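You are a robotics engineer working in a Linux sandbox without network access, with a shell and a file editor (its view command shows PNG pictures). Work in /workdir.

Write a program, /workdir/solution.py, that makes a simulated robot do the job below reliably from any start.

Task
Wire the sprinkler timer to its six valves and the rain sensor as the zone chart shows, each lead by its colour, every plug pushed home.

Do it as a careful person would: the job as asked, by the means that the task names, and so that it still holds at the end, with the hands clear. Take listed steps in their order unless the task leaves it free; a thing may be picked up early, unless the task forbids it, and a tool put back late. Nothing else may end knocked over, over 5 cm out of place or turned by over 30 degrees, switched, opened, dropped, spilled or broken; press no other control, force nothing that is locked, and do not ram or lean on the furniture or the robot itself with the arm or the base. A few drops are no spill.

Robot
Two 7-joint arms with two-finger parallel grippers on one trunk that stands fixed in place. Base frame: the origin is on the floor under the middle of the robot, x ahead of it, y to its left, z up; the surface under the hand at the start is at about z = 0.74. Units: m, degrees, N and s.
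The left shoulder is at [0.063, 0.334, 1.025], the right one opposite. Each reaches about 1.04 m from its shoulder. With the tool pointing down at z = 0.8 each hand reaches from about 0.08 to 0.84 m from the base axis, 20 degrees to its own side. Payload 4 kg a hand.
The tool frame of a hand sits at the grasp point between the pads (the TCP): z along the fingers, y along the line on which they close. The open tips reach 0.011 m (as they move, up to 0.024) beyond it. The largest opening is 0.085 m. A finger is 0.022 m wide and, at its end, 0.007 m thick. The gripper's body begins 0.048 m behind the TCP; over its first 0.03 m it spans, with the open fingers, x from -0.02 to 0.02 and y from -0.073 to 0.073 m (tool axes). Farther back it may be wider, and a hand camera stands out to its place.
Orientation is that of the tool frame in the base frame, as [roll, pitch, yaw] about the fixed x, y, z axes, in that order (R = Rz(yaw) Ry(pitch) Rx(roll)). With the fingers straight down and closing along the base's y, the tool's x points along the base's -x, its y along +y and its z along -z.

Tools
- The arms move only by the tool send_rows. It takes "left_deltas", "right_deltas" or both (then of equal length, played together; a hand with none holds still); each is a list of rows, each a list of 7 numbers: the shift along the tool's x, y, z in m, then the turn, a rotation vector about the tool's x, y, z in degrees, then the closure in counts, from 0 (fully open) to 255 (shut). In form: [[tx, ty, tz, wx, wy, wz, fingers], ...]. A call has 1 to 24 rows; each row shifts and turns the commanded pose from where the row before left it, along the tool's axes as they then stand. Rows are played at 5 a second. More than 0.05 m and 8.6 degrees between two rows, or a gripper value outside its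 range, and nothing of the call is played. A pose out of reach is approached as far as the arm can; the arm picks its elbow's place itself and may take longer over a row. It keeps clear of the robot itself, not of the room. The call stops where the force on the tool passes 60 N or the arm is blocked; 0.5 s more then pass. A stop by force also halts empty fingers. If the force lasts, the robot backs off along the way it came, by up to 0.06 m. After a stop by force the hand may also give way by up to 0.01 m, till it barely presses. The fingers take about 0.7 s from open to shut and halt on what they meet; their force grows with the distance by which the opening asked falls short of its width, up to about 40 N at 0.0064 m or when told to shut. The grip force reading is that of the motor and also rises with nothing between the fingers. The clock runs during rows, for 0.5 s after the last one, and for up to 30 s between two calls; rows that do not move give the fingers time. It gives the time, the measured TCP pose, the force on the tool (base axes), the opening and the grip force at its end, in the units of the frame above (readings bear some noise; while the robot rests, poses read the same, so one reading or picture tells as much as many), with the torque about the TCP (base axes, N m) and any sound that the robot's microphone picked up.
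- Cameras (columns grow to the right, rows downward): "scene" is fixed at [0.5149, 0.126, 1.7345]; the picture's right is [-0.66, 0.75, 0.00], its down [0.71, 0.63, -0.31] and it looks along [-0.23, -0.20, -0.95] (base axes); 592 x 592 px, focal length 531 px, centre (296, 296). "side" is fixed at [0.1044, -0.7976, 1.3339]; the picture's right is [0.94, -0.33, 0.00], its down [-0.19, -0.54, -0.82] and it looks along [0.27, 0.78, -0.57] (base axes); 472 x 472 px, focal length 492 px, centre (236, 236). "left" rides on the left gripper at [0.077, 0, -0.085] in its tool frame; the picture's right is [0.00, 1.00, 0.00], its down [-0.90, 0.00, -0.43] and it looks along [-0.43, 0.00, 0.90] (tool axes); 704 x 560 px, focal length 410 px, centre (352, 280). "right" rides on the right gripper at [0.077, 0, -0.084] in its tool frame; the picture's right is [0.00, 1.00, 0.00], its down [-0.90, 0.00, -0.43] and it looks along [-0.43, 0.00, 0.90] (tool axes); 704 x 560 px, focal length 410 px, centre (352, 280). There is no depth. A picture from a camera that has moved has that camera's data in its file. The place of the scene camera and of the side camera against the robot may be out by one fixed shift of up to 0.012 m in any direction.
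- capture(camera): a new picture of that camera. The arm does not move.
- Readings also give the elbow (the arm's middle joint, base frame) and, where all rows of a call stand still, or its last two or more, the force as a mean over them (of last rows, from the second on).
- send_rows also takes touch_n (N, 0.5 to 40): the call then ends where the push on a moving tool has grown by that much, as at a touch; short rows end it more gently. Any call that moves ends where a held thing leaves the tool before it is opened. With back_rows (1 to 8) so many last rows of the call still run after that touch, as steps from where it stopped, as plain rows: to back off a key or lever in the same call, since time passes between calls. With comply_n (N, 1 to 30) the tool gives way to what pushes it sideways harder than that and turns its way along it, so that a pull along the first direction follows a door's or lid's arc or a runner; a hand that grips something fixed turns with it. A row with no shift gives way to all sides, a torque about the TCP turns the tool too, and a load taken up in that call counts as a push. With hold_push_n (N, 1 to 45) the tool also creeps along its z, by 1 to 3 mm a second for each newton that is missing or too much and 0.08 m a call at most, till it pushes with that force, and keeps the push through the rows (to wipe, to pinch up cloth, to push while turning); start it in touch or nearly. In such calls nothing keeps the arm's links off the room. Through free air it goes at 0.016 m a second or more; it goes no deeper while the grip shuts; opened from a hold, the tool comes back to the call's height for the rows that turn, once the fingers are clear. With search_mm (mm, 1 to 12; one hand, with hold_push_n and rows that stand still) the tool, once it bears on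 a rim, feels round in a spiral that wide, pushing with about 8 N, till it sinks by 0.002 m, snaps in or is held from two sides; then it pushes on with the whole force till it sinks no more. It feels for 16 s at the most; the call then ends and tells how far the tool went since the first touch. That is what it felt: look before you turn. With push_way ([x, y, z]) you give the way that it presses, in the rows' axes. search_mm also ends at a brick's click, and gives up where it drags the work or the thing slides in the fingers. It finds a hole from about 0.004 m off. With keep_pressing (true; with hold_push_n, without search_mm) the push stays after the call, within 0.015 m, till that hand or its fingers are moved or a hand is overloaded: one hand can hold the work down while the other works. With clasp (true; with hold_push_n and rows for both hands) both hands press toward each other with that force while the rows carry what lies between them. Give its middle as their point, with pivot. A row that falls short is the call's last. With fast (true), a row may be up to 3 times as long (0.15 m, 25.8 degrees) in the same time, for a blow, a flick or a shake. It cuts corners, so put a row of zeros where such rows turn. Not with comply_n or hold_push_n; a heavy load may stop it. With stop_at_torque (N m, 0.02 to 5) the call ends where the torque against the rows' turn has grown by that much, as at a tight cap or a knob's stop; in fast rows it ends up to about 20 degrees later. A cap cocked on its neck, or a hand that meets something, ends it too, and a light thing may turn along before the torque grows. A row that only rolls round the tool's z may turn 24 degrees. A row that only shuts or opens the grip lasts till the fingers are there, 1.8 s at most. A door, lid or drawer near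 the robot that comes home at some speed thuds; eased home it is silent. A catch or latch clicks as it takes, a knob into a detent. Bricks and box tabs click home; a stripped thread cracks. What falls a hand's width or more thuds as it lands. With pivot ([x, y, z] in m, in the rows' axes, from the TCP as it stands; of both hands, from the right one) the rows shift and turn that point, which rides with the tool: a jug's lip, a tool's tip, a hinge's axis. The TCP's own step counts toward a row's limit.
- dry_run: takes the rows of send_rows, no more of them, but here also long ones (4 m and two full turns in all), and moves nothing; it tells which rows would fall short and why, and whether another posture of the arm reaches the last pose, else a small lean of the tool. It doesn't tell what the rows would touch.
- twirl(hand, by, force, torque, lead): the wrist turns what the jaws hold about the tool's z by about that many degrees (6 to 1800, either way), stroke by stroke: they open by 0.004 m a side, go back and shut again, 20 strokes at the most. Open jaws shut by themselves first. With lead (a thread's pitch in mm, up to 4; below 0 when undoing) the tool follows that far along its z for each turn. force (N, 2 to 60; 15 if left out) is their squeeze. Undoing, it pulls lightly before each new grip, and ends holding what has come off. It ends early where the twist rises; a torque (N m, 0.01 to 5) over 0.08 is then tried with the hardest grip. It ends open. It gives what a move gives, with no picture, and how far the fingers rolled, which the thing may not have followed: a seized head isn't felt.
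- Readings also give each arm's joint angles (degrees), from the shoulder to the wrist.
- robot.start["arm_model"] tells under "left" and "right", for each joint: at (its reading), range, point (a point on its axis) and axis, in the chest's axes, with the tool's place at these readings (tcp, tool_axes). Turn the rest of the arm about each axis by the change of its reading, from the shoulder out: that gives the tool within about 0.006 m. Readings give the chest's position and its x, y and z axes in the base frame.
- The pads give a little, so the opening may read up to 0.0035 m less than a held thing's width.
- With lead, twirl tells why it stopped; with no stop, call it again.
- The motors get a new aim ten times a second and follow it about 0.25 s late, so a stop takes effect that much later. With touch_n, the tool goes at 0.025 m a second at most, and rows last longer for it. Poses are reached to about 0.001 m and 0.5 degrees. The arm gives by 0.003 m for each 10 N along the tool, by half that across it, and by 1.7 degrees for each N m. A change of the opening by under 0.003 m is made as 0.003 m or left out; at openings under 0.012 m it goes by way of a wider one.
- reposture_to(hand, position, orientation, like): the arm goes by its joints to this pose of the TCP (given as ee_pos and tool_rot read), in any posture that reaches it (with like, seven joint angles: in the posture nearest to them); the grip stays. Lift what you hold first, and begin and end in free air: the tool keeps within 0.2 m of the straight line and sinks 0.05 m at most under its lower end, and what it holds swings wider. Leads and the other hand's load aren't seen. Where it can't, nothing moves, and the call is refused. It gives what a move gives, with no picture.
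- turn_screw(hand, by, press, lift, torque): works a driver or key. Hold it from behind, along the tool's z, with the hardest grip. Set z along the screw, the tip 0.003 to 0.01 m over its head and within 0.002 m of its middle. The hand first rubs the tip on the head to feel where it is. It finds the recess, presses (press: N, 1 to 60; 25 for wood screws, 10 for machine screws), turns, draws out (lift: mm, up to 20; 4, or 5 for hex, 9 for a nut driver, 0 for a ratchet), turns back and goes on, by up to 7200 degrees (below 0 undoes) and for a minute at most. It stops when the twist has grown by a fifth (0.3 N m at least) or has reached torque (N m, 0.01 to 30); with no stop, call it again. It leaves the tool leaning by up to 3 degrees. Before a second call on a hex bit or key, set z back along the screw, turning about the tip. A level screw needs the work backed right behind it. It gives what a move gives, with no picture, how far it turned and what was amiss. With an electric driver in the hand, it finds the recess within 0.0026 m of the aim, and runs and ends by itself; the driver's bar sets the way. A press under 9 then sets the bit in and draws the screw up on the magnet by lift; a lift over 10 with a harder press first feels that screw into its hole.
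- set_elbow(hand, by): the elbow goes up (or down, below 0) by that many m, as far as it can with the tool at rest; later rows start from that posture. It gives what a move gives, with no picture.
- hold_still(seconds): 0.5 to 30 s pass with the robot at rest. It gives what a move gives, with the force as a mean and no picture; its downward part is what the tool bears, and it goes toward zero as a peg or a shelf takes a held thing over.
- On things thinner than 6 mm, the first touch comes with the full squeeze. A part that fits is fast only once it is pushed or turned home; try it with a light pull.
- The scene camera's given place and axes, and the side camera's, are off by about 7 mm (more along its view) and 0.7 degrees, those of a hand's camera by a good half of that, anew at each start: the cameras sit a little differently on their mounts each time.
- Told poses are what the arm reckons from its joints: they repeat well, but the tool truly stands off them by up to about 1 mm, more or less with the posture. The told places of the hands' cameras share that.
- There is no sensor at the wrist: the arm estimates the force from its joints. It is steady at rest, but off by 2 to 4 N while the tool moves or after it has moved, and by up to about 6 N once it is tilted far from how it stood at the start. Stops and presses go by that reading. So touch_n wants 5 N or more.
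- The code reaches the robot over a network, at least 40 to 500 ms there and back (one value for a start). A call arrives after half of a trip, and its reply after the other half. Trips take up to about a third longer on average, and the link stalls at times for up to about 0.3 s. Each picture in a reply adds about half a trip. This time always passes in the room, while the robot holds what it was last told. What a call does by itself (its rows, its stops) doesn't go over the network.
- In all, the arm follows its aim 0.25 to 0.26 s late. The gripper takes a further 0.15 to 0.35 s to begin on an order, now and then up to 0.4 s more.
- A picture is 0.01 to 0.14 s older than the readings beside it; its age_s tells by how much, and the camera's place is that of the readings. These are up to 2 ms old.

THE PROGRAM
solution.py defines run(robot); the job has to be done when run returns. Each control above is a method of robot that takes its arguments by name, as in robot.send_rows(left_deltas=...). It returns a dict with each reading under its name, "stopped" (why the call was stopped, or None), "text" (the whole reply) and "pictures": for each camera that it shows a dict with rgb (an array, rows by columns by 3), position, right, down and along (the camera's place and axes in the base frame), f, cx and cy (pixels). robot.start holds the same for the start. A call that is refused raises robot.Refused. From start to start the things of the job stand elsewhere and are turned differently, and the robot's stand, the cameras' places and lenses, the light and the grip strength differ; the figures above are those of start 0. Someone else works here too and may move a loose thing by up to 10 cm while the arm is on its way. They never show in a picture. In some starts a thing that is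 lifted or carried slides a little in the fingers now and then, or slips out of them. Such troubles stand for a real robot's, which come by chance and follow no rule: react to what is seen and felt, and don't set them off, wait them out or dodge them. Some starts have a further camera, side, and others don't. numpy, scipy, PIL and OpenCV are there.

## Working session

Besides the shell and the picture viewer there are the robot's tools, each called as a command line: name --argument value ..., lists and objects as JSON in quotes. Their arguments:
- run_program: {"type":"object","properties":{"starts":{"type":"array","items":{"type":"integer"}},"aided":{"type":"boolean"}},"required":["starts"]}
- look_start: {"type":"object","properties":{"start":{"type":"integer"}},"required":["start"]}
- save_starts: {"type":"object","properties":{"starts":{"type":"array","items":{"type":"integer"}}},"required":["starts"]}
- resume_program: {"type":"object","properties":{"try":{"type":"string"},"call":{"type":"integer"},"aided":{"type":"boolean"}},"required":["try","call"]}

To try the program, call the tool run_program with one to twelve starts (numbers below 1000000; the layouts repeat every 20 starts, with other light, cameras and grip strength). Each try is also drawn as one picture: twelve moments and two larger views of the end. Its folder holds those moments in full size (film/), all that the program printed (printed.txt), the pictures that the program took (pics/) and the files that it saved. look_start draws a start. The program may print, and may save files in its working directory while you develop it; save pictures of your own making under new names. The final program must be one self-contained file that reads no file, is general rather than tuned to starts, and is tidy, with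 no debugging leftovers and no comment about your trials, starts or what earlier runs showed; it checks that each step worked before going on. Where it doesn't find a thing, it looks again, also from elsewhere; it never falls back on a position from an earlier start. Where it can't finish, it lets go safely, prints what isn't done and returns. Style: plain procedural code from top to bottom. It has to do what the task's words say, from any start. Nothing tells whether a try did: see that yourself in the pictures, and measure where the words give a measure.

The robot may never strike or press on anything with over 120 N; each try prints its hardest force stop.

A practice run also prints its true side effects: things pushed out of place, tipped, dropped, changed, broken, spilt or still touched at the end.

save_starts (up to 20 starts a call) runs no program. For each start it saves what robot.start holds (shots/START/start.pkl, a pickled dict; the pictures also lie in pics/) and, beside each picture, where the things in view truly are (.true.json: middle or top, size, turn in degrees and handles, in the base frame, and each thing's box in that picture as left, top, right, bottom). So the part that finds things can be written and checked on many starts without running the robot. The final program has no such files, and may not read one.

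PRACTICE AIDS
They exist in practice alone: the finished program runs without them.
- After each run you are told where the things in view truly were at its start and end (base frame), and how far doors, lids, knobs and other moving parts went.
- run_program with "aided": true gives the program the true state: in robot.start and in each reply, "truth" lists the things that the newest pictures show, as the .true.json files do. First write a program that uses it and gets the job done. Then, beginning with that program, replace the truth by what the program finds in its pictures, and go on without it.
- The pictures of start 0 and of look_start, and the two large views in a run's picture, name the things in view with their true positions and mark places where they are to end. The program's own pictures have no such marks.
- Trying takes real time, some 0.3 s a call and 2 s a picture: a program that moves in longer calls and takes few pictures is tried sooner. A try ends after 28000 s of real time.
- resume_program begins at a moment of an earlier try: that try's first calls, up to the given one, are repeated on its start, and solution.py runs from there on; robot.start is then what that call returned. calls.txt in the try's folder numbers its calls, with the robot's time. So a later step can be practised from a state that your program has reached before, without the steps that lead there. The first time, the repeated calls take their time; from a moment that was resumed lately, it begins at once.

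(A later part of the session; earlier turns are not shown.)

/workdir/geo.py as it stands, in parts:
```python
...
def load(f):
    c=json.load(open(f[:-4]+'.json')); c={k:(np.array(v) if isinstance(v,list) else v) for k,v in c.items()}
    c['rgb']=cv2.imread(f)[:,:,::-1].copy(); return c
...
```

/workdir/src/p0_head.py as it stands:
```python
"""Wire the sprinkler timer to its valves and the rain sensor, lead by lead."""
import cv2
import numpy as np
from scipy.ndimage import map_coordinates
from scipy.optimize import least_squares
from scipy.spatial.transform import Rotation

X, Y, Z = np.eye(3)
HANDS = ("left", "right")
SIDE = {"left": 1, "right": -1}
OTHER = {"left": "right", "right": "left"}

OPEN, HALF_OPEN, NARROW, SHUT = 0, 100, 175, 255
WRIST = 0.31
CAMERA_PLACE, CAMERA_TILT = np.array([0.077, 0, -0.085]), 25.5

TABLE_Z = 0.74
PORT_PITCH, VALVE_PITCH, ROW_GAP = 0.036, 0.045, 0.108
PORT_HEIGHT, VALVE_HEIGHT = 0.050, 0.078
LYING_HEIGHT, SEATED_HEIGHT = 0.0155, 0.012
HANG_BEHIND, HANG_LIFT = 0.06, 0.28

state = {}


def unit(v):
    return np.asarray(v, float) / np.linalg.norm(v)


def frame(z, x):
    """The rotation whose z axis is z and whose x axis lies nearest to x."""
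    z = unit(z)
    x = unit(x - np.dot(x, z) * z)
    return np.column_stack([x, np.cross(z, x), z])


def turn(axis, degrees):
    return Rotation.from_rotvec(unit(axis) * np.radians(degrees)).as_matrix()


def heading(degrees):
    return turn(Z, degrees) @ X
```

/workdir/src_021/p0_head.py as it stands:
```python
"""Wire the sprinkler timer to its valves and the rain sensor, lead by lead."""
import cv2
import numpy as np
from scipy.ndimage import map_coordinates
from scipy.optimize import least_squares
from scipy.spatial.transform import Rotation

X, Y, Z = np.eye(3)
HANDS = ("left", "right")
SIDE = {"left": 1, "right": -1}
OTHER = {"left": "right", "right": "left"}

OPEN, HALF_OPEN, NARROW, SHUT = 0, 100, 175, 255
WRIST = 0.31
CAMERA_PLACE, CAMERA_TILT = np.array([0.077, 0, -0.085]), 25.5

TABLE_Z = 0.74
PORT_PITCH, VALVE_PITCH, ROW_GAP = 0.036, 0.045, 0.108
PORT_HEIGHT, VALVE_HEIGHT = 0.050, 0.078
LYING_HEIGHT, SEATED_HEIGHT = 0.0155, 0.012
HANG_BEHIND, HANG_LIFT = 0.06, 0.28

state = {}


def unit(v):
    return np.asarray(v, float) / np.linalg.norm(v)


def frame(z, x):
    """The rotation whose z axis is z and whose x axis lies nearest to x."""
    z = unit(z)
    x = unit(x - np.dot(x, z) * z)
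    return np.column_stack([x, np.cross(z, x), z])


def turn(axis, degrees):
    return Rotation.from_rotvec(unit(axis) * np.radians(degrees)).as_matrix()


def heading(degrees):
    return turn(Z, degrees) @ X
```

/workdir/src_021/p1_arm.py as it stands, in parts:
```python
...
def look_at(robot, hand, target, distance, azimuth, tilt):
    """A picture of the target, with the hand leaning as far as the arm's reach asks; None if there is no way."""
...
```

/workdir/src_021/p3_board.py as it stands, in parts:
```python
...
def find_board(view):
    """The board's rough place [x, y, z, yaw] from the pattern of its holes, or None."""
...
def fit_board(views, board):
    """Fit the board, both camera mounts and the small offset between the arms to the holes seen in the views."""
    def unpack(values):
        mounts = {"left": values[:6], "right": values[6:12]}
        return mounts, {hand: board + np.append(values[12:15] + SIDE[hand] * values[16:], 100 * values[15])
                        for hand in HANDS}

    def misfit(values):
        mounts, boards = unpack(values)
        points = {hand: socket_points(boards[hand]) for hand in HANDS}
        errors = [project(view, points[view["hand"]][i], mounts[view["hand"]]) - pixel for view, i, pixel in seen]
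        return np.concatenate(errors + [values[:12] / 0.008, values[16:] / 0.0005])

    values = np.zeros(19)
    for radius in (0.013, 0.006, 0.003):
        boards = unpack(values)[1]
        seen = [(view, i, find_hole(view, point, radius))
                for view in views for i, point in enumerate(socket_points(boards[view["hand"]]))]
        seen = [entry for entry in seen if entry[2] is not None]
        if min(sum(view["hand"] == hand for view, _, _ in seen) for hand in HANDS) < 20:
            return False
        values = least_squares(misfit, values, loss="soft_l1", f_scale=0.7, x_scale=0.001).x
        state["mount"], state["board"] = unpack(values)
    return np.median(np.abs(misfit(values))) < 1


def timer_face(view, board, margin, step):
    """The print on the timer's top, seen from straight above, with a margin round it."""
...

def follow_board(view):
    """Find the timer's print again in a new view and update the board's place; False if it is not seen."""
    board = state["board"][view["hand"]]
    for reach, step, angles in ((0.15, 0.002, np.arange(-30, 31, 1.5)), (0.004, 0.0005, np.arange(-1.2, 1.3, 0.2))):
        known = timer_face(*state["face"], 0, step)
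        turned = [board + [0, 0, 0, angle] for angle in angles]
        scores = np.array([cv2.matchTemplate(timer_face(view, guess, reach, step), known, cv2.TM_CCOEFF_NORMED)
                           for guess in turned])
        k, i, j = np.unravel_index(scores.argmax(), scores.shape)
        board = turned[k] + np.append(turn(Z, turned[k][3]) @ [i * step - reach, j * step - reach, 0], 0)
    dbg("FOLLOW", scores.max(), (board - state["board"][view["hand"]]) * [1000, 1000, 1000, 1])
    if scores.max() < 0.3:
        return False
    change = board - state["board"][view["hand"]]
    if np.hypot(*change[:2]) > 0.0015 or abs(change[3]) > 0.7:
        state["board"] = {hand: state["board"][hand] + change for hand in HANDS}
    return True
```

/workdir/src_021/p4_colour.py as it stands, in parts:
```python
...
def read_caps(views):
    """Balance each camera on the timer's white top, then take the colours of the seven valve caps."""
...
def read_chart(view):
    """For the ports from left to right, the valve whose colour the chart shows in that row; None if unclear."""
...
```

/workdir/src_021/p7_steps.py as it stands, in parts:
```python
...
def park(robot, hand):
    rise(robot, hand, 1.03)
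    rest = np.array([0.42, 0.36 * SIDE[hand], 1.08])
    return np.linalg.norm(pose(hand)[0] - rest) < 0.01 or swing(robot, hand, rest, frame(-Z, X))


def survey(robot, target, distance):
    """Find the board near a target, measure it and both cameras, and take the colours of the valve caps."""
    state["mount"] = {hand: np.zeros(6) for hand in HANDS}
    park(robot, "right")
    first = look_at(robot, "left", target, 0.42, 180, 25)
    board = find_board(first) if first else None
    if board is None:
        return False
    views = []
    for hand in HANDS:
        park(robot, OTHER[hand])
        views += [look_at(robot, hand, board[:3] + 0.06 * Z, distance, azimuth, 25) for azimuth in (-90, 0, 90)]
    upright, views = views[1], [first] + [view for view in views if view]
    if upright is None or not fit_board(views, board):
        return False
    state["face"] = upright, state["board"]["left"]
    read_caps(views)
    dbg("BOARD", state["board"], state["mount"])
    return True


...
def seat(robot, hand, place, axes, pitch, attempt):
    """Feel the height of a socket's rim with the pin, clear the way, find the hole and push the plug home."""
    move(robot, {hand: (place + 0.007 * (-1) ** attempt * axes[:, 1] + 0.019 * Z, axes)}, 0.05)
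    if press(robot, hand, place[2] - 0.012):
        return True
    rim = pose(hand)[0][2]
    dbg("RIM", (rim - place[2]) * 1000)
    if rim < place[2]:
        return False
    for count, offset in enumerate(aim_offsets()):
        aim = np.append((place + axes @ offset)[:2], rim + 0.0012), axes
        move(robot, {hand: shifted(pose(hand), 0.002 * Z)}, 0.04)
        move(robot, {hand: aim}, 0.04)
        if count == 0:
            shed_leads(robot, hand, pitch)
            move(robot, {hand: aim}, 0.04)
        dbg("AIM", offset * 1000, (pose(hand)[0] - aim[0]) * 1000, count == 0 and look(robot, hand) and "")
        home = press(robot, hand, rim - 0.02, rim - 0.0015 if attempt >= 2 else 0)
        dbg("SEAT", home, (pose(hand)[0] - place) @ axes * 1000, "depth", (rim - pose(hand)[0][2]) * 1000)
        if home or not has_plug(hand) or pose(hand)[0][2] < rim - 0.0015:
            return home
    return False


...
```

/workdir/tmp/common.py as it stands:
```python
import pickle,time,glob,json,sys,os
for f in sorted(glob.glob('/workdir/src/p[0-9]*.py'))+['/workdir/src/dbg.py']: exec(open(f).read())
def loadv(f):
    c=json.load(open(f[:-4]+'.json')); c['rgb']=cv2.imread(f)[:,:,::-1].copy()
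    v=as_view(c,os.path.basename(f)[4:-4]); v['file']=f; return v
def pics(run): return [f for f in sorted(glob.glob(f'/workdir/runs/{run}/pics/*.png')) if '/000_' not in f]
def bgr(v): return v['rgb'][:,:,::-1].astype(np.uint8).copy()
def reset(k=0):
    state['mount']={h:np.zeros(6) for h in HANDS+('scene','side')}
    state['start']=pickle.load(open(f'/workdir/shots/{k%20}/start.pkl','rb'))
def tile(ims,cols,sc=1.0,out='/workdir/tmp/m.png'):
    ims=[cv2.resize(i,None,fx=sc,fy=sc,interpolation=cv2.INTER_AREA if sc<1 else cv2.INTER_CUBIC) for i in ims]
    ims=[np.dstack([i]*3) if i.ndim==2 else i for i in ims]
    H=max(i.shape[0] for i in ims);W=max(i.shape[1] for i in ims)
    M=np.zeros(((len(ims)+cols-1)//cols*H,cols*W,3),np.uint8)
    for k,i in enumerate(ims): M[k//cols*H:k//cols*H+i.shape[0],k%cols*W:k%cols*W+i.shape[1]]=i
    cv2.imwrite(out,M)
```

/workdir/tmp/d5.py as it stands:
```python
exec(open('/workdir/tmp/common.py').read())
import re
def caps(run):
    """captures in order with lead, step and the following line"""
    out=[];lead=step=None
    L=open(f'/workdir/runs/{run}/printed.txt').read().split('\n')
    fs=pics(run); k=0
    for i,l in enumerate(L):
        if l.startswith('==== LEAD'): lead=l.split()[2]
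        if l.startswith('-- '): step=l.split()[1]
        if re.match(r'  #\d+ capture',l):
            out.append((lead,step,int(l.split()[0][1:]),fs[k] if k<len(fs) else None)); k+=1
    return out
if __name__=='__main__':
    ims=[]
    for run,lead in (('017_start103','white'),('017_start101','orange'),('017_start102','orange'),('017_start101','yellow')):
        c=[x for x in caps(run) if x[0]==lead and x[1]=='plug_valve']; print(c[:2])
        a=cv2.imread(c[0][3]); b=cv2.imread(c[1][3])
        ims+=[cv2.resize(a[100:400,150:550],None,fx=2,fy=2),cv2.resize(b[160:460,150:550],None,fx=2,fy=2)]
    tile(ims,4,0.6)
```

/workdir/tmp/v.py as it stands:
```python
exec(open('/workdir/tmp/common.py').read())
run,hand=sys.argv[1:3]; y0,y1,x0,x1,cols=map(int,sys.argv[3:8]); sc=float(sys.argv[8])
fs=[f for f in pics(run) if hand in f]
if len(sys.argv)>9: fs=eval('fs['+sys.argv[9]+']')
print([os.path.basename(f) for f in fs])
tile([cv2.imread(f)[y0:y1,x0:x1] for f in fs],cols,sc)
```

run_program --starts '[105,106,107,108,102,103]' --aided true

```text
start 105: the program ran to its end; ended at 86 s after 36 calls; force stops 0; side effects: none; picture: runs/022_start105/film.png
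truly, at the start (base frame, m): orange lead middle [0.347, -0.476, 0.752]; orange plug middle [0.329, -0.376, 0.755], turned -161.0 degrees; orange plug middle [0.365, -0.375, 0.755], turned -54.0 degrees; yellow lead middle [0.302, 0.187, 0.752]; yellow plug middle [0.282, 0.088, 0.755], turned -107.0 degrees; yellow plug middle [0.318, 0.087, 0.755], turned -67.0 degrees; red lead middle [0.37, 0.187, 0.752]; red plug middle [0.35, 0.086, 0.755], turned -50.0 degrees; red plug middle [0.386, 0.086, 0.755], turned -83.0 degrees; white lead middle [0.438, 0.185, 0.752]; white plug middle [0.418, 0.085, 0.755], turned -73.0 degrees; white plug middle [0.454, 0.084, 0.755], turned -31.0 degrees; green lead middle [0.415, -0.475, 0.752]; green plug middle [0.397, -0.375, 0.755], turned -77.0 degrees; green plug middle [0.433, -0.375, 0.755], turned 2.0 degrees; blue lead middle [0.506, 0.184, 0.752]
truly, at the end (base frame, m): orange lead middle [0.347, -0.476, 0.752]; orange plug middle [0.329, -0.376, 0.755], turned -161.0 degrees; orange plug middle [0.365, -0.375, 0.755], turned -54.0 degrees; yellow lead middle [0.302, 0.187, 0.752]; yellow plug middle [0.282, 0.088, 0.755], turned -107.0 degrees; yellow plug middle [0.318, 0.087, 0.755], turned -67.0 degrees; red lead middle [0.37, 0.187, 0.752]; red plug middle [0.35, 0.086, 0.755], turned -50.0 degrees; red plug middle [0.386, 0.086, 0.755], turned -83.0 degrees; white lead middle [0.438, 0.185, 0.752]; white plug middle [0.418, 0.085, 0.755], turned -73.0 degrees; white plug middle [0.454, 0.084, 0.755], turned -31.0 degrees; green lead middle [0.415, -0.475, 0.752]; green plug middle [0.397, -0.375, 0.755], turned -77.0 degrees; green plug middle [0.433, -0.375, 0.755], turned 2.0 degrees; blue lead middle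 [0.506, 0.184, 0.752]

start 106: the program ran to its end; ended at 88 s after 37 calls; force stops 0; side effects: none; picture: runs/022_start106/film.png
truly, at the start (base frame, m): orange lead middle [0.316, -0.391, 0.752]; orange plug middle [0.295, -0.291, 0.755], turned -160.0 degrees; orange plug middle [0.331, -0.29, 0.755], turned -53.0 degrees; yellow lead middle [0.268, 0.297, 0.752]; yellow plug middle [0.25, 0.197, 0.755], turned -106.0 degrees; yellow plug middle [0.286, 0.197, 0.755], turned -66.0 degrees; red lead middle [0.336, 0.298, 0.752]; red plug middle [0.318, 0.197, 0.755], turned -49.0 degrees; red plug middle [0.354, 0.197, 0.755], turned -82.0 degrees; white lead middle [0.404, 0.298, 0.752]; white plug middle [0.386, 0.197, 0.755], turned -72.0 degrees; white plug middle [0.422, 0.197, 0.755], turned -30.0 degrees; green lead middle [0.384, -0.388, 0.752]; green plug middle [0.363, -0.289, 0.755], turned -75.0 degrees; green plug middle [0.399, -0.288, 0.755], turned 4.0 degrees; blue lead middle [0.472, 0.298, 0.752]
truly, at the end (base frame, m): orange lead middle [0.316, -0.391, 0.752]; orange plug middle [0.295, -0.291, 0.755], turned -160.0 degrees; orange plug middle [0.331, -0.29, 0.755], turned -53.0 degrees; yellow lead middle [0.268, 0.297, 0.752]; yellow plug middle [0.25, 0.197, 0.755], turned -106.0 degrees; yellow plug middle [0.286, 0.197, 0.755], turned -66.0 degrees; red lead middle [0.336, 0.298, 0.752]; red plug middle [0.318, 0.197, 0.755], turned -49.0 degrees; red plug middle [0.354, 0.197, 0.755], turned -82.0 degrees; white lead middle [0.404, 0.298, 0.752]; white plug middle [0.386, 0.197, 0.755], turned -72.0 degrees; white plug middle [0.422, 0.197, 0.755], turned -30.0 degrees; green lead middle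 [0.384, -0.388, 0.752]; green plug middle [0.363, -0.289, 0.755], turned -75.0 degrees; green plug middle [0.399, -0.288, 0.755], turned 4.0 degrees; blue lead middle [0.472, 0.298, 0.752]

start 107: the program ran to its end; ended at 90 s after 36 calls; force stops 0; side effects: none; picture: runs/022_start107/film.png
truly, at the start (base frame, m): orange lead middle [0.352, -0.378, 0.752]; orange plug middle [0.334, -0.277, 0.755], turned -162.0 degrees; orange plug middle [0.37, -0.277, 0.755], turned -54.0 degrees; yellow lead middle [0.318, 0.297, 0.752]; yellow plug middle [0.3, 0.197, 0.755], turned -106.0 degrees; yellow plug middle [0.336, 0.197, 0.755], turned -66.0 degrees; red lead middle [0.386, 0.298, 0.752]; red plug middle [0.368, 0.197, 0.755], turned -49.0 degrees; red plug middle [0.404, 0.197, 0.755], turned -82.0 degrees; white lead middle [0.454, 0.298, 0.752]; white plug middle [0.436, 0.197, 0.755], turned -72.0 degrees; white plug middle [0.472, 0.197, 0.755], turned -30.0 degrees; green lead middle [0.42, -0.377, 0.752]; green plug middle [0.402, -0.277, 0.755], turned -77.0 degrees; green plug middle [0.438, -0.277, 0.755], turned 2.0 degrees; blue lead middle [0.522, 0.298, 0.752]
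truly, at the end (base frame, m): orange lead middle [0.352, -0.378, 0.752]; orange plug middle [0.334, -0.277, 0.755], turned -162.0 degrees; orange plug middle [0.37, -0.277, 0.755], turned -54.0 degrees; yellow lead middle [0.318, 0.297, 0.752]; yellow plug middle [0.3, 0.197, 0.755], turned -106.0 degrees; yellow plug middle [0.336, 0.197, 0.755], turned -66.0 degrees; red lead middle [0.386, 0.298, 0.752]; red plug middle [0.368, 0.197, 0.755], turned -49.0 degrees; red plug middle [0.404, 0.197, 0.755], turned -82.0 degrees; white lead middle [0.454, 0.298, 0.752]; white plug middle [0.436, 0.197, 0.755], turned -72.0 degrees; white plug middle [0.472, 0.197, 0.755], turned -30.0 degrees; green lead middle [0.42, -0.377, 0.752]; green plug middle [0.402, -0.277, 0.755], turned -77.0 degrees; green plug middle [0.438, -0.277, 0.755], turned 2.0 degrees; blue lead middle [0.522, 0.298, 0.752]

start 108: the program ran to its end; ended at 88 s after 36 calls; force stops 0; side effects: none; picture: runs/022_start108/film.png
truly, at the start (base frame, m): orange lead middle [0.352, -0.328, 0.752]; orange plug middle [0.334, -0.227, 0.755], turned -162.0 degrees; orange plug middle [0.37, -0.227, 0.755], turned -54.0 degrees; yellow lead middle [0.321, 0.352, 0.752]; yellow plug middle [0.298, 0.253, 0.755], turned -109.0 degrees; yellow plug middle [0.334, 0.251, 0.755], turned -69.0 degrees; red lead middle [0.389, 0.349, 0.752]; red plug middle [0.366, 0.249, 0.755], turned -52.0 degrees; red plug middle [0.402, 0.247, 0.755], turned -85.0 degrees; white lead middle [0.456, 0.346, 0.752]; white plug middle [0.434, 0.246, 0.755], turned -75.0 degrees; white plug middle [0.469, 0.244, 0.755], turned -33.0 degrees; green lead middle [0.42, -0.327, 0.752];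 green plug middle [0.402, -0.227, 0.755], turned -77.0 degrees; green plug middle [0.438, -0.227, 0.755], turned 2.0 degrees; blue lead middle [0.525, 0.342, 0.752]
truly, at the end (base frame, m): orange lead middle [0.352, -0.328, 0.752]; orange plug middle [0.334, -0.227, 0.755], turned -162.0 degrees; orange plug middle [0.37, -0.227, 0.755], turned -54.0 degrees; yellow lead middle [0.321, 0.352, 0.752]; yellow plug middle [0.298, 0.253, 0.755], turned -109.0 degrees; yellow plug middle [0.334, 0.251, 0.755], turned -69.0 degrees; red lead middle [0.389, 0.349, 0.752]; red plug middle [0.366, 0.249, 0.755], turned -52.0 degrees; red plug middle [0.402, 0.247, 0.755], turned -85.0 degrees; white lead middle [0.456, 0.346, 0.752]; white plug middle [0.434, 0.246, 0.755], turned -75.0 degrees; white plug middle [0.469, 0.244, 0.755], turned -33.0 degrees; green lead middle [0.42, -0.327, 0.752]; green plug middle [0.402, -0.227, 0.755], turned -77.0 degrees; green plug middle [0.438, -0.227, 0.755], turned 2.0 degrees; blue lead middle [0.525, 0.342, 0.752]

start 102: the program ran to its end; ended at 90 s after 36 calls; force stops 0; side effects: none; picture: runs/022_start102/film.png
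truly, at the start (base frame, m): orange lead middle [0.304, -0.488, 0.752]; orange plug middle [0.282, -0.389, 0.755], turned -159.0 degrees; orange plug middle [0.318, -0.387, 0.755], turned -52.0 degrees; yellow lead middle [0.263, 0.189, 0.752]; yellow plug middle [0.252, 0.088, 0.755], turned -102.0 degrees; yellow plug middle [0.288, 0.09, 0.755], turned -62.0 degrees; red lead middle [0.331, 0.194, 0.752]; red plug middle [0.32, 0.092, 0.755], turned -46.0 degrees; red plug middle [0.356, 0.095, 0.755], turned -79.0 degrees; white lead middle [0.399, 0.199, 0.752]; white plug middle [0.388, 0.097, 0.755], turned -68.0 degrees; white plug middle [0.423, 0.099, 0.755], turned -26.0 degrees; green lead middle [0.372, -0.485, 0.752]; green plug middle [0.35, -0.386, 0.755], turned -74.0 degrees; green plug middle [0.386, -0.384, 0.755], turned 4.0 degrees; blue lead middle [0.467, 0.203, 0.752]
truly, at the end (base frame, m): orange lead middle [0.304, -0.488, 0.752]; orange plug middle [0.282, -0.389, 0.755], turned -159.0 degrees; orange plug middle [0.318, -0.387, 0.755], turned -52.0 degrees; yellow lead middle [0.263, 0.189, 0.752]; yellow plug middle [0.252, 0.088, 0.755], turned -102.0 degrees; yellow plug middle [0.288, 0.09, 0.755], turned -62.0 degrees; red lead middle [0.331, 0.194, 0.752]; red plug middle [0.32, 0.092, 0.755], turned -46.0 degrees; red plug middle [0.356, 0.095, 0.755], turned -79.0 degrees; white lead middle [0.399, 0.199, 0.752]; white plug middle [0.388, 0.097, 0.755], turned -68.0 degrees; white plug middle [0.423, 0.099, 0.755], turned -26.0 degrees; green lead middle [0.372, -0.485, 0.752]; green plug middle [0.35, -0.386, 0.755], turned -74.0 degrees; green plug middle [0.386, -0.384, 0.755], turned 4.0 degrees; blue lead middle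 [0.467, 0.203, 0.752]

start 103: the program ran to its end; ended at 98 s after 36 calls; force stops 0; side effects: none; picture: runs/022_start103/film.png
truly, at the start (base frame, m): orange lead middle [0.324, -0.483, 0.752]; orange plug middle [0.294, -0.385, 0.755], turned -155.0 degrees; orange plug middle [0.33, -0.381, 0.755], turned -48.0 degrees; yellow lead middle [0.251, 0.197, 0.752]; yellow plug middle [0.234, 0.097, 0.755], turned -105.0 degrees; yellow plug middle [0.27, 0.097, 0.755], turned -65.0 degrees; red lead middle [0.319, 0.199, 0.752]; red plug middle [0.302, 0.098, 0.755], turned -49.0 degrees; red plug middle [0.338, 0.098, 0.755], turned -82.0 degrees; white lead middle [0.387, 0.2, 0.752]; white plug middle [0.37, 0.099, 0.755], turned -71.0 degrees; white plug middle [0.406, 0.099, 0.755], turned -30.0 degrees; green lead middle [0.391, -0.475, 0.752]; green plug middle [0.362, -0.377, 0.755], turned -70.0 degrees; green plug middle [0.398, -0.373, 0.755], turned 9.0 degrees; blue lead middle [0.455, 0.2, 0.752]
truly, at the end (base frame, m): orange lead middle [0.324, -0.483, 0.752]; orange plug middle [0.294, -0.385, 0.755], turned -155.0 degrees; orange plug middle [0.33, -0.381, 0.755], turned -48.0 degrees; yellow lead middle [0.251, 0.197, 0.752]; yellow plug middle [0.234, 0.097, 0.755], turned -105.0 degrees; yellow plug middle [0.27, 0.097, 0.755], turned -65.0 degrees; red lead middle [0.319, 0.199, 0.752]; red plug middle [0.302, 0.098, 0.755], turned -49.0 degrees; red plug middle [0.338, 0.098, 0.755], turned -82.0 degrees; white lead middle [0.387, 0.2, 0.752]; white plug middle [0.37, 0.099, 0.755], turned -71.0 degrees; white plug middle [0.406, 0.099, 0.755], turned -30.0 degrees; green lead middle [0.391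, -0.475, 0.752]; green plug middle [0.362, -0.377, 0.755], turned -70.0 degrees; green plug middle [0.398, -0.373, 0.755], turned 9.0 degrees; blue lead middle [0.455, 0.2, 0.752]
```

```bash
cd /workdir; cat > tmp/e1.py <<'E'
exec(open('/workdir/tmp/common.py').read())
src=open('/workdir/src/p3_board.py').read()
for s in (105,106,107,108,102,103):
    fs=pics(f'022_start{s}'); vs=[loadv(f) for f in fs]
    print(s,len(vs),[round(float(np.degrees(np.arccos(-v['axes'][2,2])))) for v in vs])
    for name,idx,prior in (('old',[0,1,2,3,6,7,8],None),('+45',[0,1,2,3,4,6,7,8,9],None),('+45+5',range(11),None),('old+prior',[0,1,2,3,6,7,8],0.0003),('+45+prior',[0,1,2,3,4,6,7,8,9],0.0003)):
        exec(src if prior is None else src.replace('values[16:] / 0.0005]',f'values[16:] / 0.0005, values[14:15] / {prior}]'))
        reset(0); b=find_board(vs[0]); ok=fit_board([vs[i] for i in idx],b)
        print(f'  {name:10}',ok,np.round(state['board']['left']*[1000,1000,1000,1],1),np.round(state['board']['right'][:3]*1000,1),np.round(state['mount']['left']*1000,1),np.round(state['mount']['right']*1000,1))
E
python tmp/e1.py; python tmp/v.py 022_start107 left 0 560 0 704 3 0.7
```

```text
105 11 [25, 19, 25, 25, 45, 12, 25, 25, 25, 45, 5]
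  old        True [ 458.6 -146.6  740.1    5.3] [ 456.5 -147.1  740.1] [ 0.2  0.4  5.5  1.8  2.3 -1.5] [ 0.3  0.7  1.7 -5.8  0.8 -1.1]
  +45        True [ 458.6 -146.7  740.     5.3] [ 456.6 -147.3  741.5] [ 0.4  0.5  5.6  2.2  1.7 -1.2] [-0.   0.9  0.5 -6.9  2.5 -0. ]
  +45+5      True [ 458.7 -146.7  739.8    5.3] [ 456.5 -147.2  741.9] [ 0.5  0.3  5.9  1.9  1.6 -1.2] [ 0.2  1.1  0.2 -7.   1.5 -0.1]
  old+prior  True [ 458.7 -146.6  740.     5.3] [ 456.5 -147.1  740. ] [ 0.2  0.3  5.6  1.8  2.2 -1.5] [ 0.3  0.7  1.8 -5.8  0.8 -1.1]
  +45+prior  True [ 458.7 -146.7  739.5    5.3] [ 456.6 -147.3  740.8] [ 0.5  0.1  6.1  1.8  1.6 -1.3] [ 0.   0.3  1.1 -7.6  2.5 -0.2]
106 11 [25, 25, 25, 25, 45, 5, 25, 25, 25, 45, 5]
  old        True [391.3 -35.8 742.   -0.5] [392.5 -35.6 742.1] [ 4.4  3.4 -0.6  0.1  1.4  4.4] [-0.3  3.2  5.9  1.2  0.5 -2.4]
  +45        True [391.3 -35.9 739.4  -0.5] [392.5 -35.7 740.4] [4.6 2.5 1.8 0.6 0.9 4.5] [-0.3  2.4  7.3  1.   0.7 -2.1]
  +45+5      True [391.3 -35.9 738.5  -0.4] [392.4 -35.7 741.2] [ 4.4  1.7  2.6 -0.1  1.6  3. ] [-0.7  3.   6.6  1.6  2.1 -3.3]
  old+prior  True [391.3 -35.8 740.   -0.5] [392.5 -35.6 740. ] [4.4 2.5 1.3 0.2 1.4 4.3] [-0.3  2.3  7.8  1.2  0.5 -2.5]
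  +45+prior  True [391.3 -35.9 739.5  -0.5] [392.5 -35.7 740.5] [4.6 2.5 1.7 0.7 0.8 4.6] [-0.3  2.4  7.3  1.1  0.7 -2. ]
107 11 [25, 25, 25, 25, 45, 5, 25, 25, 25, 45, 5]
  old        True [431.7 -33.7 735.1   6.4] [430.1 -35.  735. ] [-2.2 -2.2 -0.3 -1.3  6.5 -0.2] [0.1 1.2 0.9 2.4 4.5 1. ]
  +45        True [431.6 -33.8 738.6   6.4] [430.2 -35.1 740.7] [-2.  -0.6 -3.6 -1.   6.1 -0.2] [-0.   3.5 -4.4  2.2  5.1  1.3]
  +45+5      True [431.6 -33.8 738.7   6.4] [430.1 -35.  741.4] [-2.  -0.5 -3.7 -1.   5.8 -0.1] [-0.   3.9 -4.9  2.4  5.   1.6]
  old+prior  True [431.7 -33.7 740.    6.4] [430.1 -35.  740. ] [-2.2 -0.1 -4.8 -1.4  6.5 -0.1] [ 0.   3.3 -3.6  2.3  4.6  1.1]
  +45+prior  True [431.6 -33.8 738.9   6.4] [430.2 -35.1 741. ] [-2.  -0.3 -3.8 -0.8  6.1 -0.1] [-0.   3.8 -4.6  2.5  5.1  1.4]
108 11 [25, 25, 25, 25, 45, 5, 25, 25, 25, 45, 5]
  old        True [458.   -0.9 744.    2.9] [457.   -2.5 743.9] [-2.   3.1  8.8 -1.2 -5.7 -7.9] [ -0.4  -3.7 -13.6   2.7  -6.8  -1.5]
  +45        True [457.9  -1.  738.3   2.9] [457.   -2.6 741.1] [-1.6  1.  13.9 -0.5 -6.8 -8.8] [ -0.2  -4.9 -11.1   2.6  -7.3  -2.2]
  +45+5      True [457.9  -1.  738.8   2.9] [457.   -2.6 741.4] [-1.6  1.3 13.5 -0.1 -6.7 -8.3] [  0.   -4.8 -11.3   2.7  -8.2  -2. ]
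  old+prior  True [458.   -0.9 740.    2.9] [457.   -2.5 740. ] [-2.   1.4 12.4 -1.2 -5.6 -7.9] [ -0.4  -5.3 -10.1   2.7  -6.9  -1.5]
  +45+prior  True [457.9  -1.  738.5   2.9] [457.   -2.6 741.4] [-1.6  1.1 13.7 -0.3 -6.8 -8.8] [ -0.2  -4.8 -11.3   2.8  -7.3  -2.3]
102 11 [25, 25, 25, 25, 45, 5, 25, 25, 25, 45, 5]
  old        True [ 386.2 -139.6  736.8   -4.1] [ 386.6 -139.7  736.9] [ -1.3   1.2 -10.1  -3.    1.8   3.6] [ 3.6 -2.3  5.3  2.3 -0.1  4.6]
  +45        True [ 386.2 -139.5  739.7   -4.1] [ 386.7 -139.6  740.7] [ -1.7   2.6 -12.6  -2.5   2.6   3.2] [ 3.9 -0.7  2.1  2.5 -1.3  3.6]
  +45+5      True [ 386.3 -139.6  738.8   -4. ] [ 386.7 -139.7  740.8] [ -1.8   2.  -11.7  -2.9   2.9   2. ] [ 3.3 -0.6  2.   2.8  0.9  2.8]
  old+prior  True [ 386.2 -139.6  740.    -4.1] [ 386.6 -139.7  740. ] [ -1.3   2.5 -12.9  -3.1   1.8   3.6] [ 3.6 -1.   2.5  2.2 -0.1  4.6]
  +45+prior  True [ 386.2 -139.5  739.5   -4.1] [ 386.7 -139.6  740.5] [ -1.7   2.5 -12.4  -2.6   2.6   3.1] [ 3.9 -0.9  2.3  2.3 -1.4  3.6]
103 11 [25, 25, 25, 25, 45, 5, 25, 25, 25, 45, 5]
  old        True [ 373.5 -139.5  739.5   -3.6] [ 373.2 -136.9  739.6] [ 4.   3.5 -2.1  1.7 -2.1 -1.3] [-0.6  0.2  5.9 -0.1 -6.6  2.6]
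  +45        True [ 373.5 -139.4  736.8   -3.6] [ 373.2 -136.8  739.4] [ 3.8  2.4  0.2  1.8 -1.5 -0.9] [-0.4 -0.1  6.1 -0.6 -7.7  2.3]
  +45+5      True [ 373.4 -139.4  738.1   -3.6] [ 373.1 -136.9  740.7] [ 3.7  3.5 -1.   3.1 -1.2 -0.6] [-0.9  0.9  4.8  0.4 -5.6  2.8]
  old+prior  True [ 373.5 -139.5  740.    -3.6] [ 373.2 -136.9  740. ] [ 4.   3.7 -2.5  1.7 -2.1 -1.3] [-0.6  0.4  5.5 -0.1 -6.6  2.6]
  +45+prior  True [ 373.4 -139.4  737.9   -3.6] [ 373.2 -136.8  740.4] [ 3.8  3.2 -0.8  2.6 -1.5 -0.6] [-0.4  0.6  5.1  0.2 -7.7  2.6]
['005_left.png', '009_left.png', '013_left.png', '017_left.png', '021_left.png', '025_left.png']
```

View /workdir/tmp/m.png

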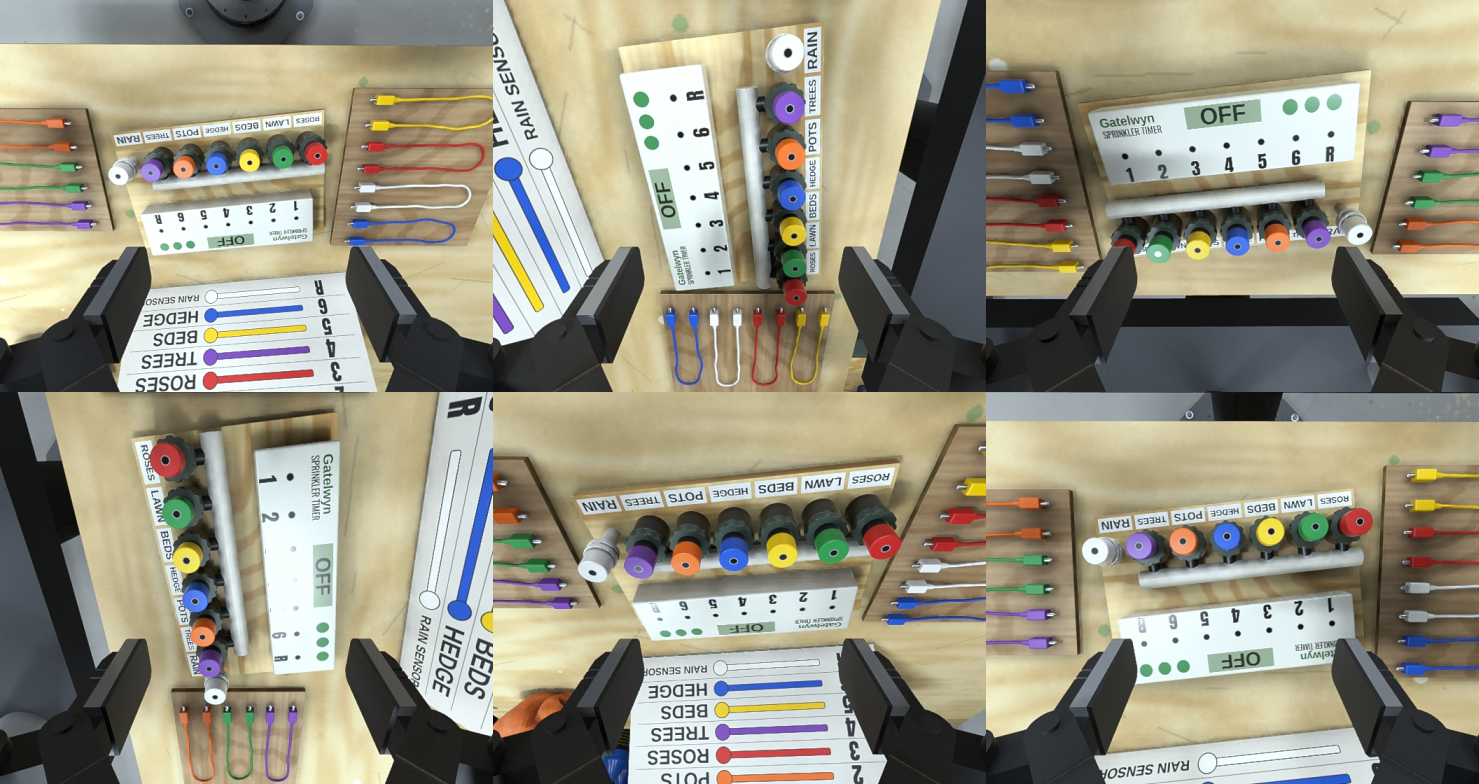

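```bash
cd /workdir; python - <<'E'
def sub(path, old, new, count=1):
    s=open(path).read(); assert old in s, (path, old); open(path,'w').write(s.replace(old,new,count))
p='/workdir/src/p3_board.py'
sub(p,'''        return mounts, {hand: board + np.append(values[12:15] + SIDE[hand] * values[16:], 100 * values[15])
                        for hand in HANDS}''','''        common, offset = values[12:16] * [1, 1, 1, 100], np.append(values[16:], [0, 0])
        return mounts, {hand: board + common + SIDE[hand] * offset for hand in HANDS}''')
sub(p,'values[:12] / 0.008, values[16:] / 0.0005]','values[:12] / 0.008, values[[14, 16, 17]] / 0.0005]')
sub(p,'values = np.zeros(19)','values = np.zeros(18)')
sub(p,'''def follow_board(view):''','''def learn_face(views):
    """Keep the timer's print, coarse and fine, as most of the views show it."""
    faces = {step: [timer_face(view, state["board"][view["hand"]], 0, step) for view in views]
             for step in (COARSE, FINE)}
    state["face"] = {step: np.median(faces[step], axis=0) for step in faces}


def follow_board(view):''')
sub(p,'''((0.15, 0.002, np.arange(-30, 31, 1.5)), (0.004, 0.0005, np.arange(-1.2, 1.3, 0.2))):
        known = timer_face(*state["face"], 0, step)
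''','''((0.15, COARSE, np.arange(-30, 31, 1.5)), (0.004, FINE, np.arange(-1.2, 1.3, 0.2))):
        known = state["face"][step]
''')
sub('/workdir/src/p0_head.py','HANG_BEHIND, HANG_LIFT = 0.06, 0.28\n','HANG_BEHIND, HANG_LIFT = 0.06, 0.28\nCOARSE, FINE = 0.002, 0.0005\n')
p='/workdir/src/p7_steps.py'
sub(p,'''    views = []
    for hand in HANDS:
        park(robot, OTHER[hand])
        views += [look_at(robot, hand, board[:3] + 0.06 * Z, distance, azimuth, 25) for azimuth in (-90, 0, 90)]
    upright, views = views[1], [first] + [view for view in views if view]
    if upright is None or not fit_board(views, board):
        return False
    state["face"] = upright, state["board"]["left"]
''','''    views = [first]
    for hand in HANDS:
        park(robot, OTHER[hand])
        for azimuth, tilt in ((-90, 25), (0, 25), (90, 25), (180, 45)):
            view = look_at(robot, hand, board[:3] + 0.06 * Z, distance, azimuth, tilt)
            views += [view] if view else []
    if not fit_board(views, board):
        return False
    learn_face(views)
''')
sub(p,'''    for hand in HANDS:
        park(robot, OTHER[hand])
        for aside, distance, tilt in''','''    for hand in reversed(HANDS):
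        park(robot, OTHER[hand])
        for aside, distance, tilt in''')
sub(p,'axes[:, 1] + 0.019 * Z','axes[:, 1] + 0.02 * Z')
E
cat > tmp/e2.py <<'E'
exec(open('/workdir/tmp/d5.py').read().split("if __name__")[0])
ims=[]
for s in (105,106,107,108):
    vs=[loadv(f) for f in pics(f'022_start{s}')]; vs=[vs[i] for i in [0,1,2,3,4,6,7,8,9]]
    reset(0); st=pickle.load(open(f'/workdir/shots/{s%20}/start.pkl','rb')); 
    ok=fit_board(vs,find_board(vs[0])); learn_face(vs); read_caps(vs)
    print(s,ok,state['board'],np.round(np.degrees(np.angle(state['colours']))),np.round(np.abs(state['colours']),2))
    ims.append(np.clip(128+300*state['face'][FINE],0,255).astype(np.uint8))
    b0=dict(state['board']); out=[]
    olddbg=dbg
    def dbg(*a): out.append(f'{a[1]:.2f}({a[2][0]:.1f},{a[2][1]:.1f},{a[2][3]:.1f})')
    C=caps(f'021_start{s}'); last=None
    for c in C:
        if c[1] in('plug_port','plug_valve') and c[:2]!=last:
            state['board']=dict(b0); follow_board(loadv(c[3]))
        last=c[:2]
    dbg=olddbg; print(' '.join(out))
    print([l.split()[1] for l in open(f'/workdir/runs/021_start{s}/printed.txt') if l.startswith('FOLLOW')])
    print([read_chart(loadv(f)) for f in pics(f'021_start{s}')[7:8]])
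tile(ims,2,1.4)
E
python tmp/e2.py
```

```text
105 True {'left': array([ 0.4586, -0.1467,  0.7403,  5.2995]), 'right': array([ 0.4567, -0.1473,  0.7403,  5.2995])} [   2.  134.   51. -136.   19.  -93.    0.] [0.8  0.62 0.83 0.74 0.75 0.55 0.  ]
0.95(0.5,0.0,0.0) 0.89(0.0,-0.5,0.0) 0.80(0.0,0.0,0.0) 0.71(0.0,0.0,0.0) 0.74(0.5,0.0,0.0) 0.84(0.0,0.0,0.0) 0.85(0.0,0.0,-0.2) 0.66(0.5,0.0,0.0) 0.81(0.0,0.0,-0.2) 0.69(0.0,0.0,0.0) 0.71(0.5,-0.5,0.0) 0.00(127.3,56.1,-1.2) 0.73(0.5,-0.5,0.0) 0.48(0.5,-0.5,0.0)
['0.9484', '0.8808', '0.7815', '0.6634', '0.7488', '0.8268', '0.8517', '0.6489', '0.8148', '0.6767', '0.7109', '0.0', '0.3855', '0.7284', '0.0', '0.4382', '0.618', '0.483']
[[1, 4, 0, 5, 2, 3, 6]]
106 True {'left': array([ 0.3912, -0.0359,  0.74  , -0.5493]), 'right': array([ 0.3925, -0.0357,  0.74  , -0.5493])} [   2.  135.   47. -136.   19.  -93.    0.] [0.8  0.62 0.83 0.7  0.73 0.54 0.  ]
0.97(0.0,0.0,0.2) 0.84(0.0,0.0,-0.0) 0.86(0.0,0.5,-0.0) 0.65(0.0,0.0,0.2) 0.81(0.0,0.5,-0.2) 0.81(0.0,0.0,-0.0) 0.86(0.5,-0.0,-0.0) 0.67(0.5,-0.5,0.2) 0.82(0.5,-0.0,-0.0) 0.68(0.5,-0.0,-0.0) 0.74(0.5,-0.0,-0.2) 0.00(129.8,-17.2,-1.2) 0.74(1.0,-0.0,-0.0) 0.50(0.5,-0.0,-0.0)
['0.9695', '0.8297', '0.8443', '0.6264', '0.8092', '0.7926', '0.8504', '0.646', '0.8071', '0.6638', '0.7359', '0.0', '0.3469', '0.7274', '0.4725', '0.6403', '0.521']
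[[1, 4, 0, 5, 2, 3, 6]]
107 True {'left': array([ 0.4316, -0.0338,  0.7399,  6.375 ]), 'right': array([ 0.4302, -0.0351,  0.7399,  6.375 ])} [   1.  136.   50. -136.   20.  -93.    0.] [0.77 0.61 0.77 0.71 0.68 0.52 0.  ]
0.95(0.0,0.0,0.0) 0.92(0.0,0.0,0.0) 0.81(0.5,0.1,0.0) 0.68(0.0,0.0,0.0) 0.77(0.0,0.0,0.0) 0.84(0.0,0.0,0.0) 0.85(0.0,0.0,-0.2) 0.67(0.5,0.1,0.2) 0.81(0.6,-0.4,0.0) 0.68(0.0,0.0,-0.2) 0.73(0.5,0.1,0.0) 0.00(140.9,-72.7,-1.2) 0.74(0.5,0.1,0.0) 0.50(0.5,0.1,0.0)
['0.948', '0.9058', '0.7969', '0.6428', '0.7624', '0.8178', '0.8496', '0.6523', '0.8052', '0.0', '0.7488', '0.7263', '0.0', '0.2969', '0.4176', '0.7331', '0.0', '0.4534', '0.6553', '0.5408']
[[1, 4, 0, 5, 2, 3, 6]]
108 True {'left': array([ 0.4579, -0.001 ,  0.7399,  2.8824]), 'right': array([ 0.4571, -0.0026,  0.7399,  2.8824])} [   1.  137.   49. -136.   20.  -94.    0.] [0.79 0.65 0.86 0.74 0.73 0.53 0.  ]
0.96(0.0,0.0,-0.0) 0.84(0.0,-0.5,-0.0) 0.83(-0.5,-0.0,-0.0) 0.69(-0.5,-0.5,-0.0) 0.79(-0.5,0.5,-0.2) 0.82(0.5,-0.5,-0.0) 0.85(0.5,0.0,-0.0) 0.66(0.0,-0.5,-0.2) 0.81(1.0,0.1,-0.0) 0.79(0.5,-0.5,-0.0) 0.75(0.0,0.0,-0.0) 0.00(135.0,-61.8,0.3) 0.73(0.5,0.0,-0.0) 0.49(0.0,0.0,-0.0)
['0.9703', '0.8389', '0.8293', '0.665', '0.7898', '0.7993', '0.8388', '0.6459', '0.7919', '0.7729', '0.7455', '0.0', '0.3458', '0.7238', '0.4657', '0.6271', '0.5082']
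[[1, 4, 0, 5, 2, 3, 6]]
```

View /workdir/tmp/m.png

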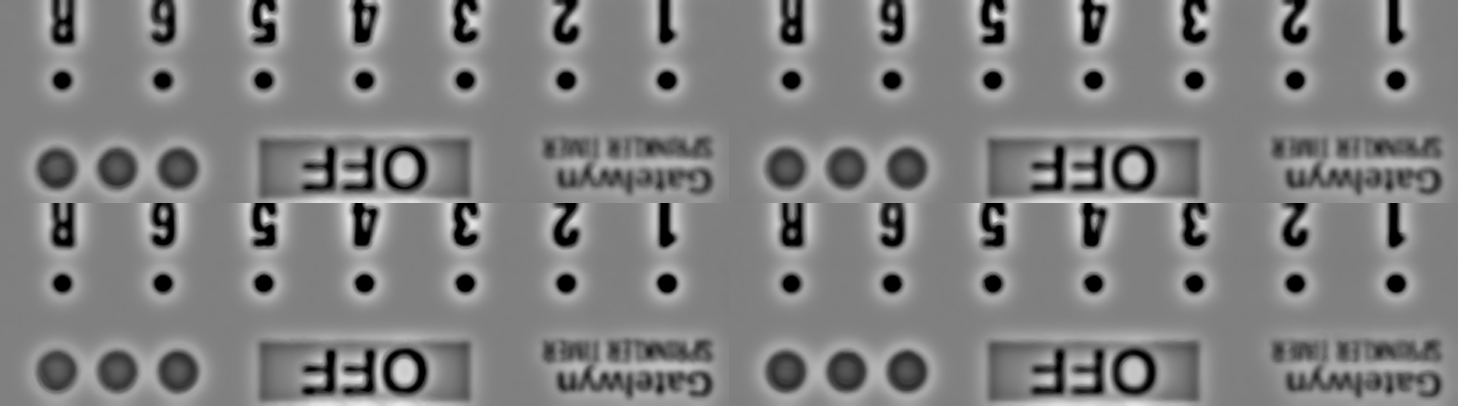

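```bash
cd /workdir; cat > tmp/e3.py <<'E'
exec(open('/workdir/tmp/d5.py').read().split("if __name__")[0])
ims=[]
C=caps('021_start107')
for lead,n in (('red',3),('white',2),('yellow',1)):
    c=[x for x in C if x[0]==lead and x[1]=='plug_valve'][:n]
    ims+=[cv2.imread(x[3]) for x in c]
tile(ims,3,0.8)
E
python tmp/e3.py
```

```text
(no output)
```

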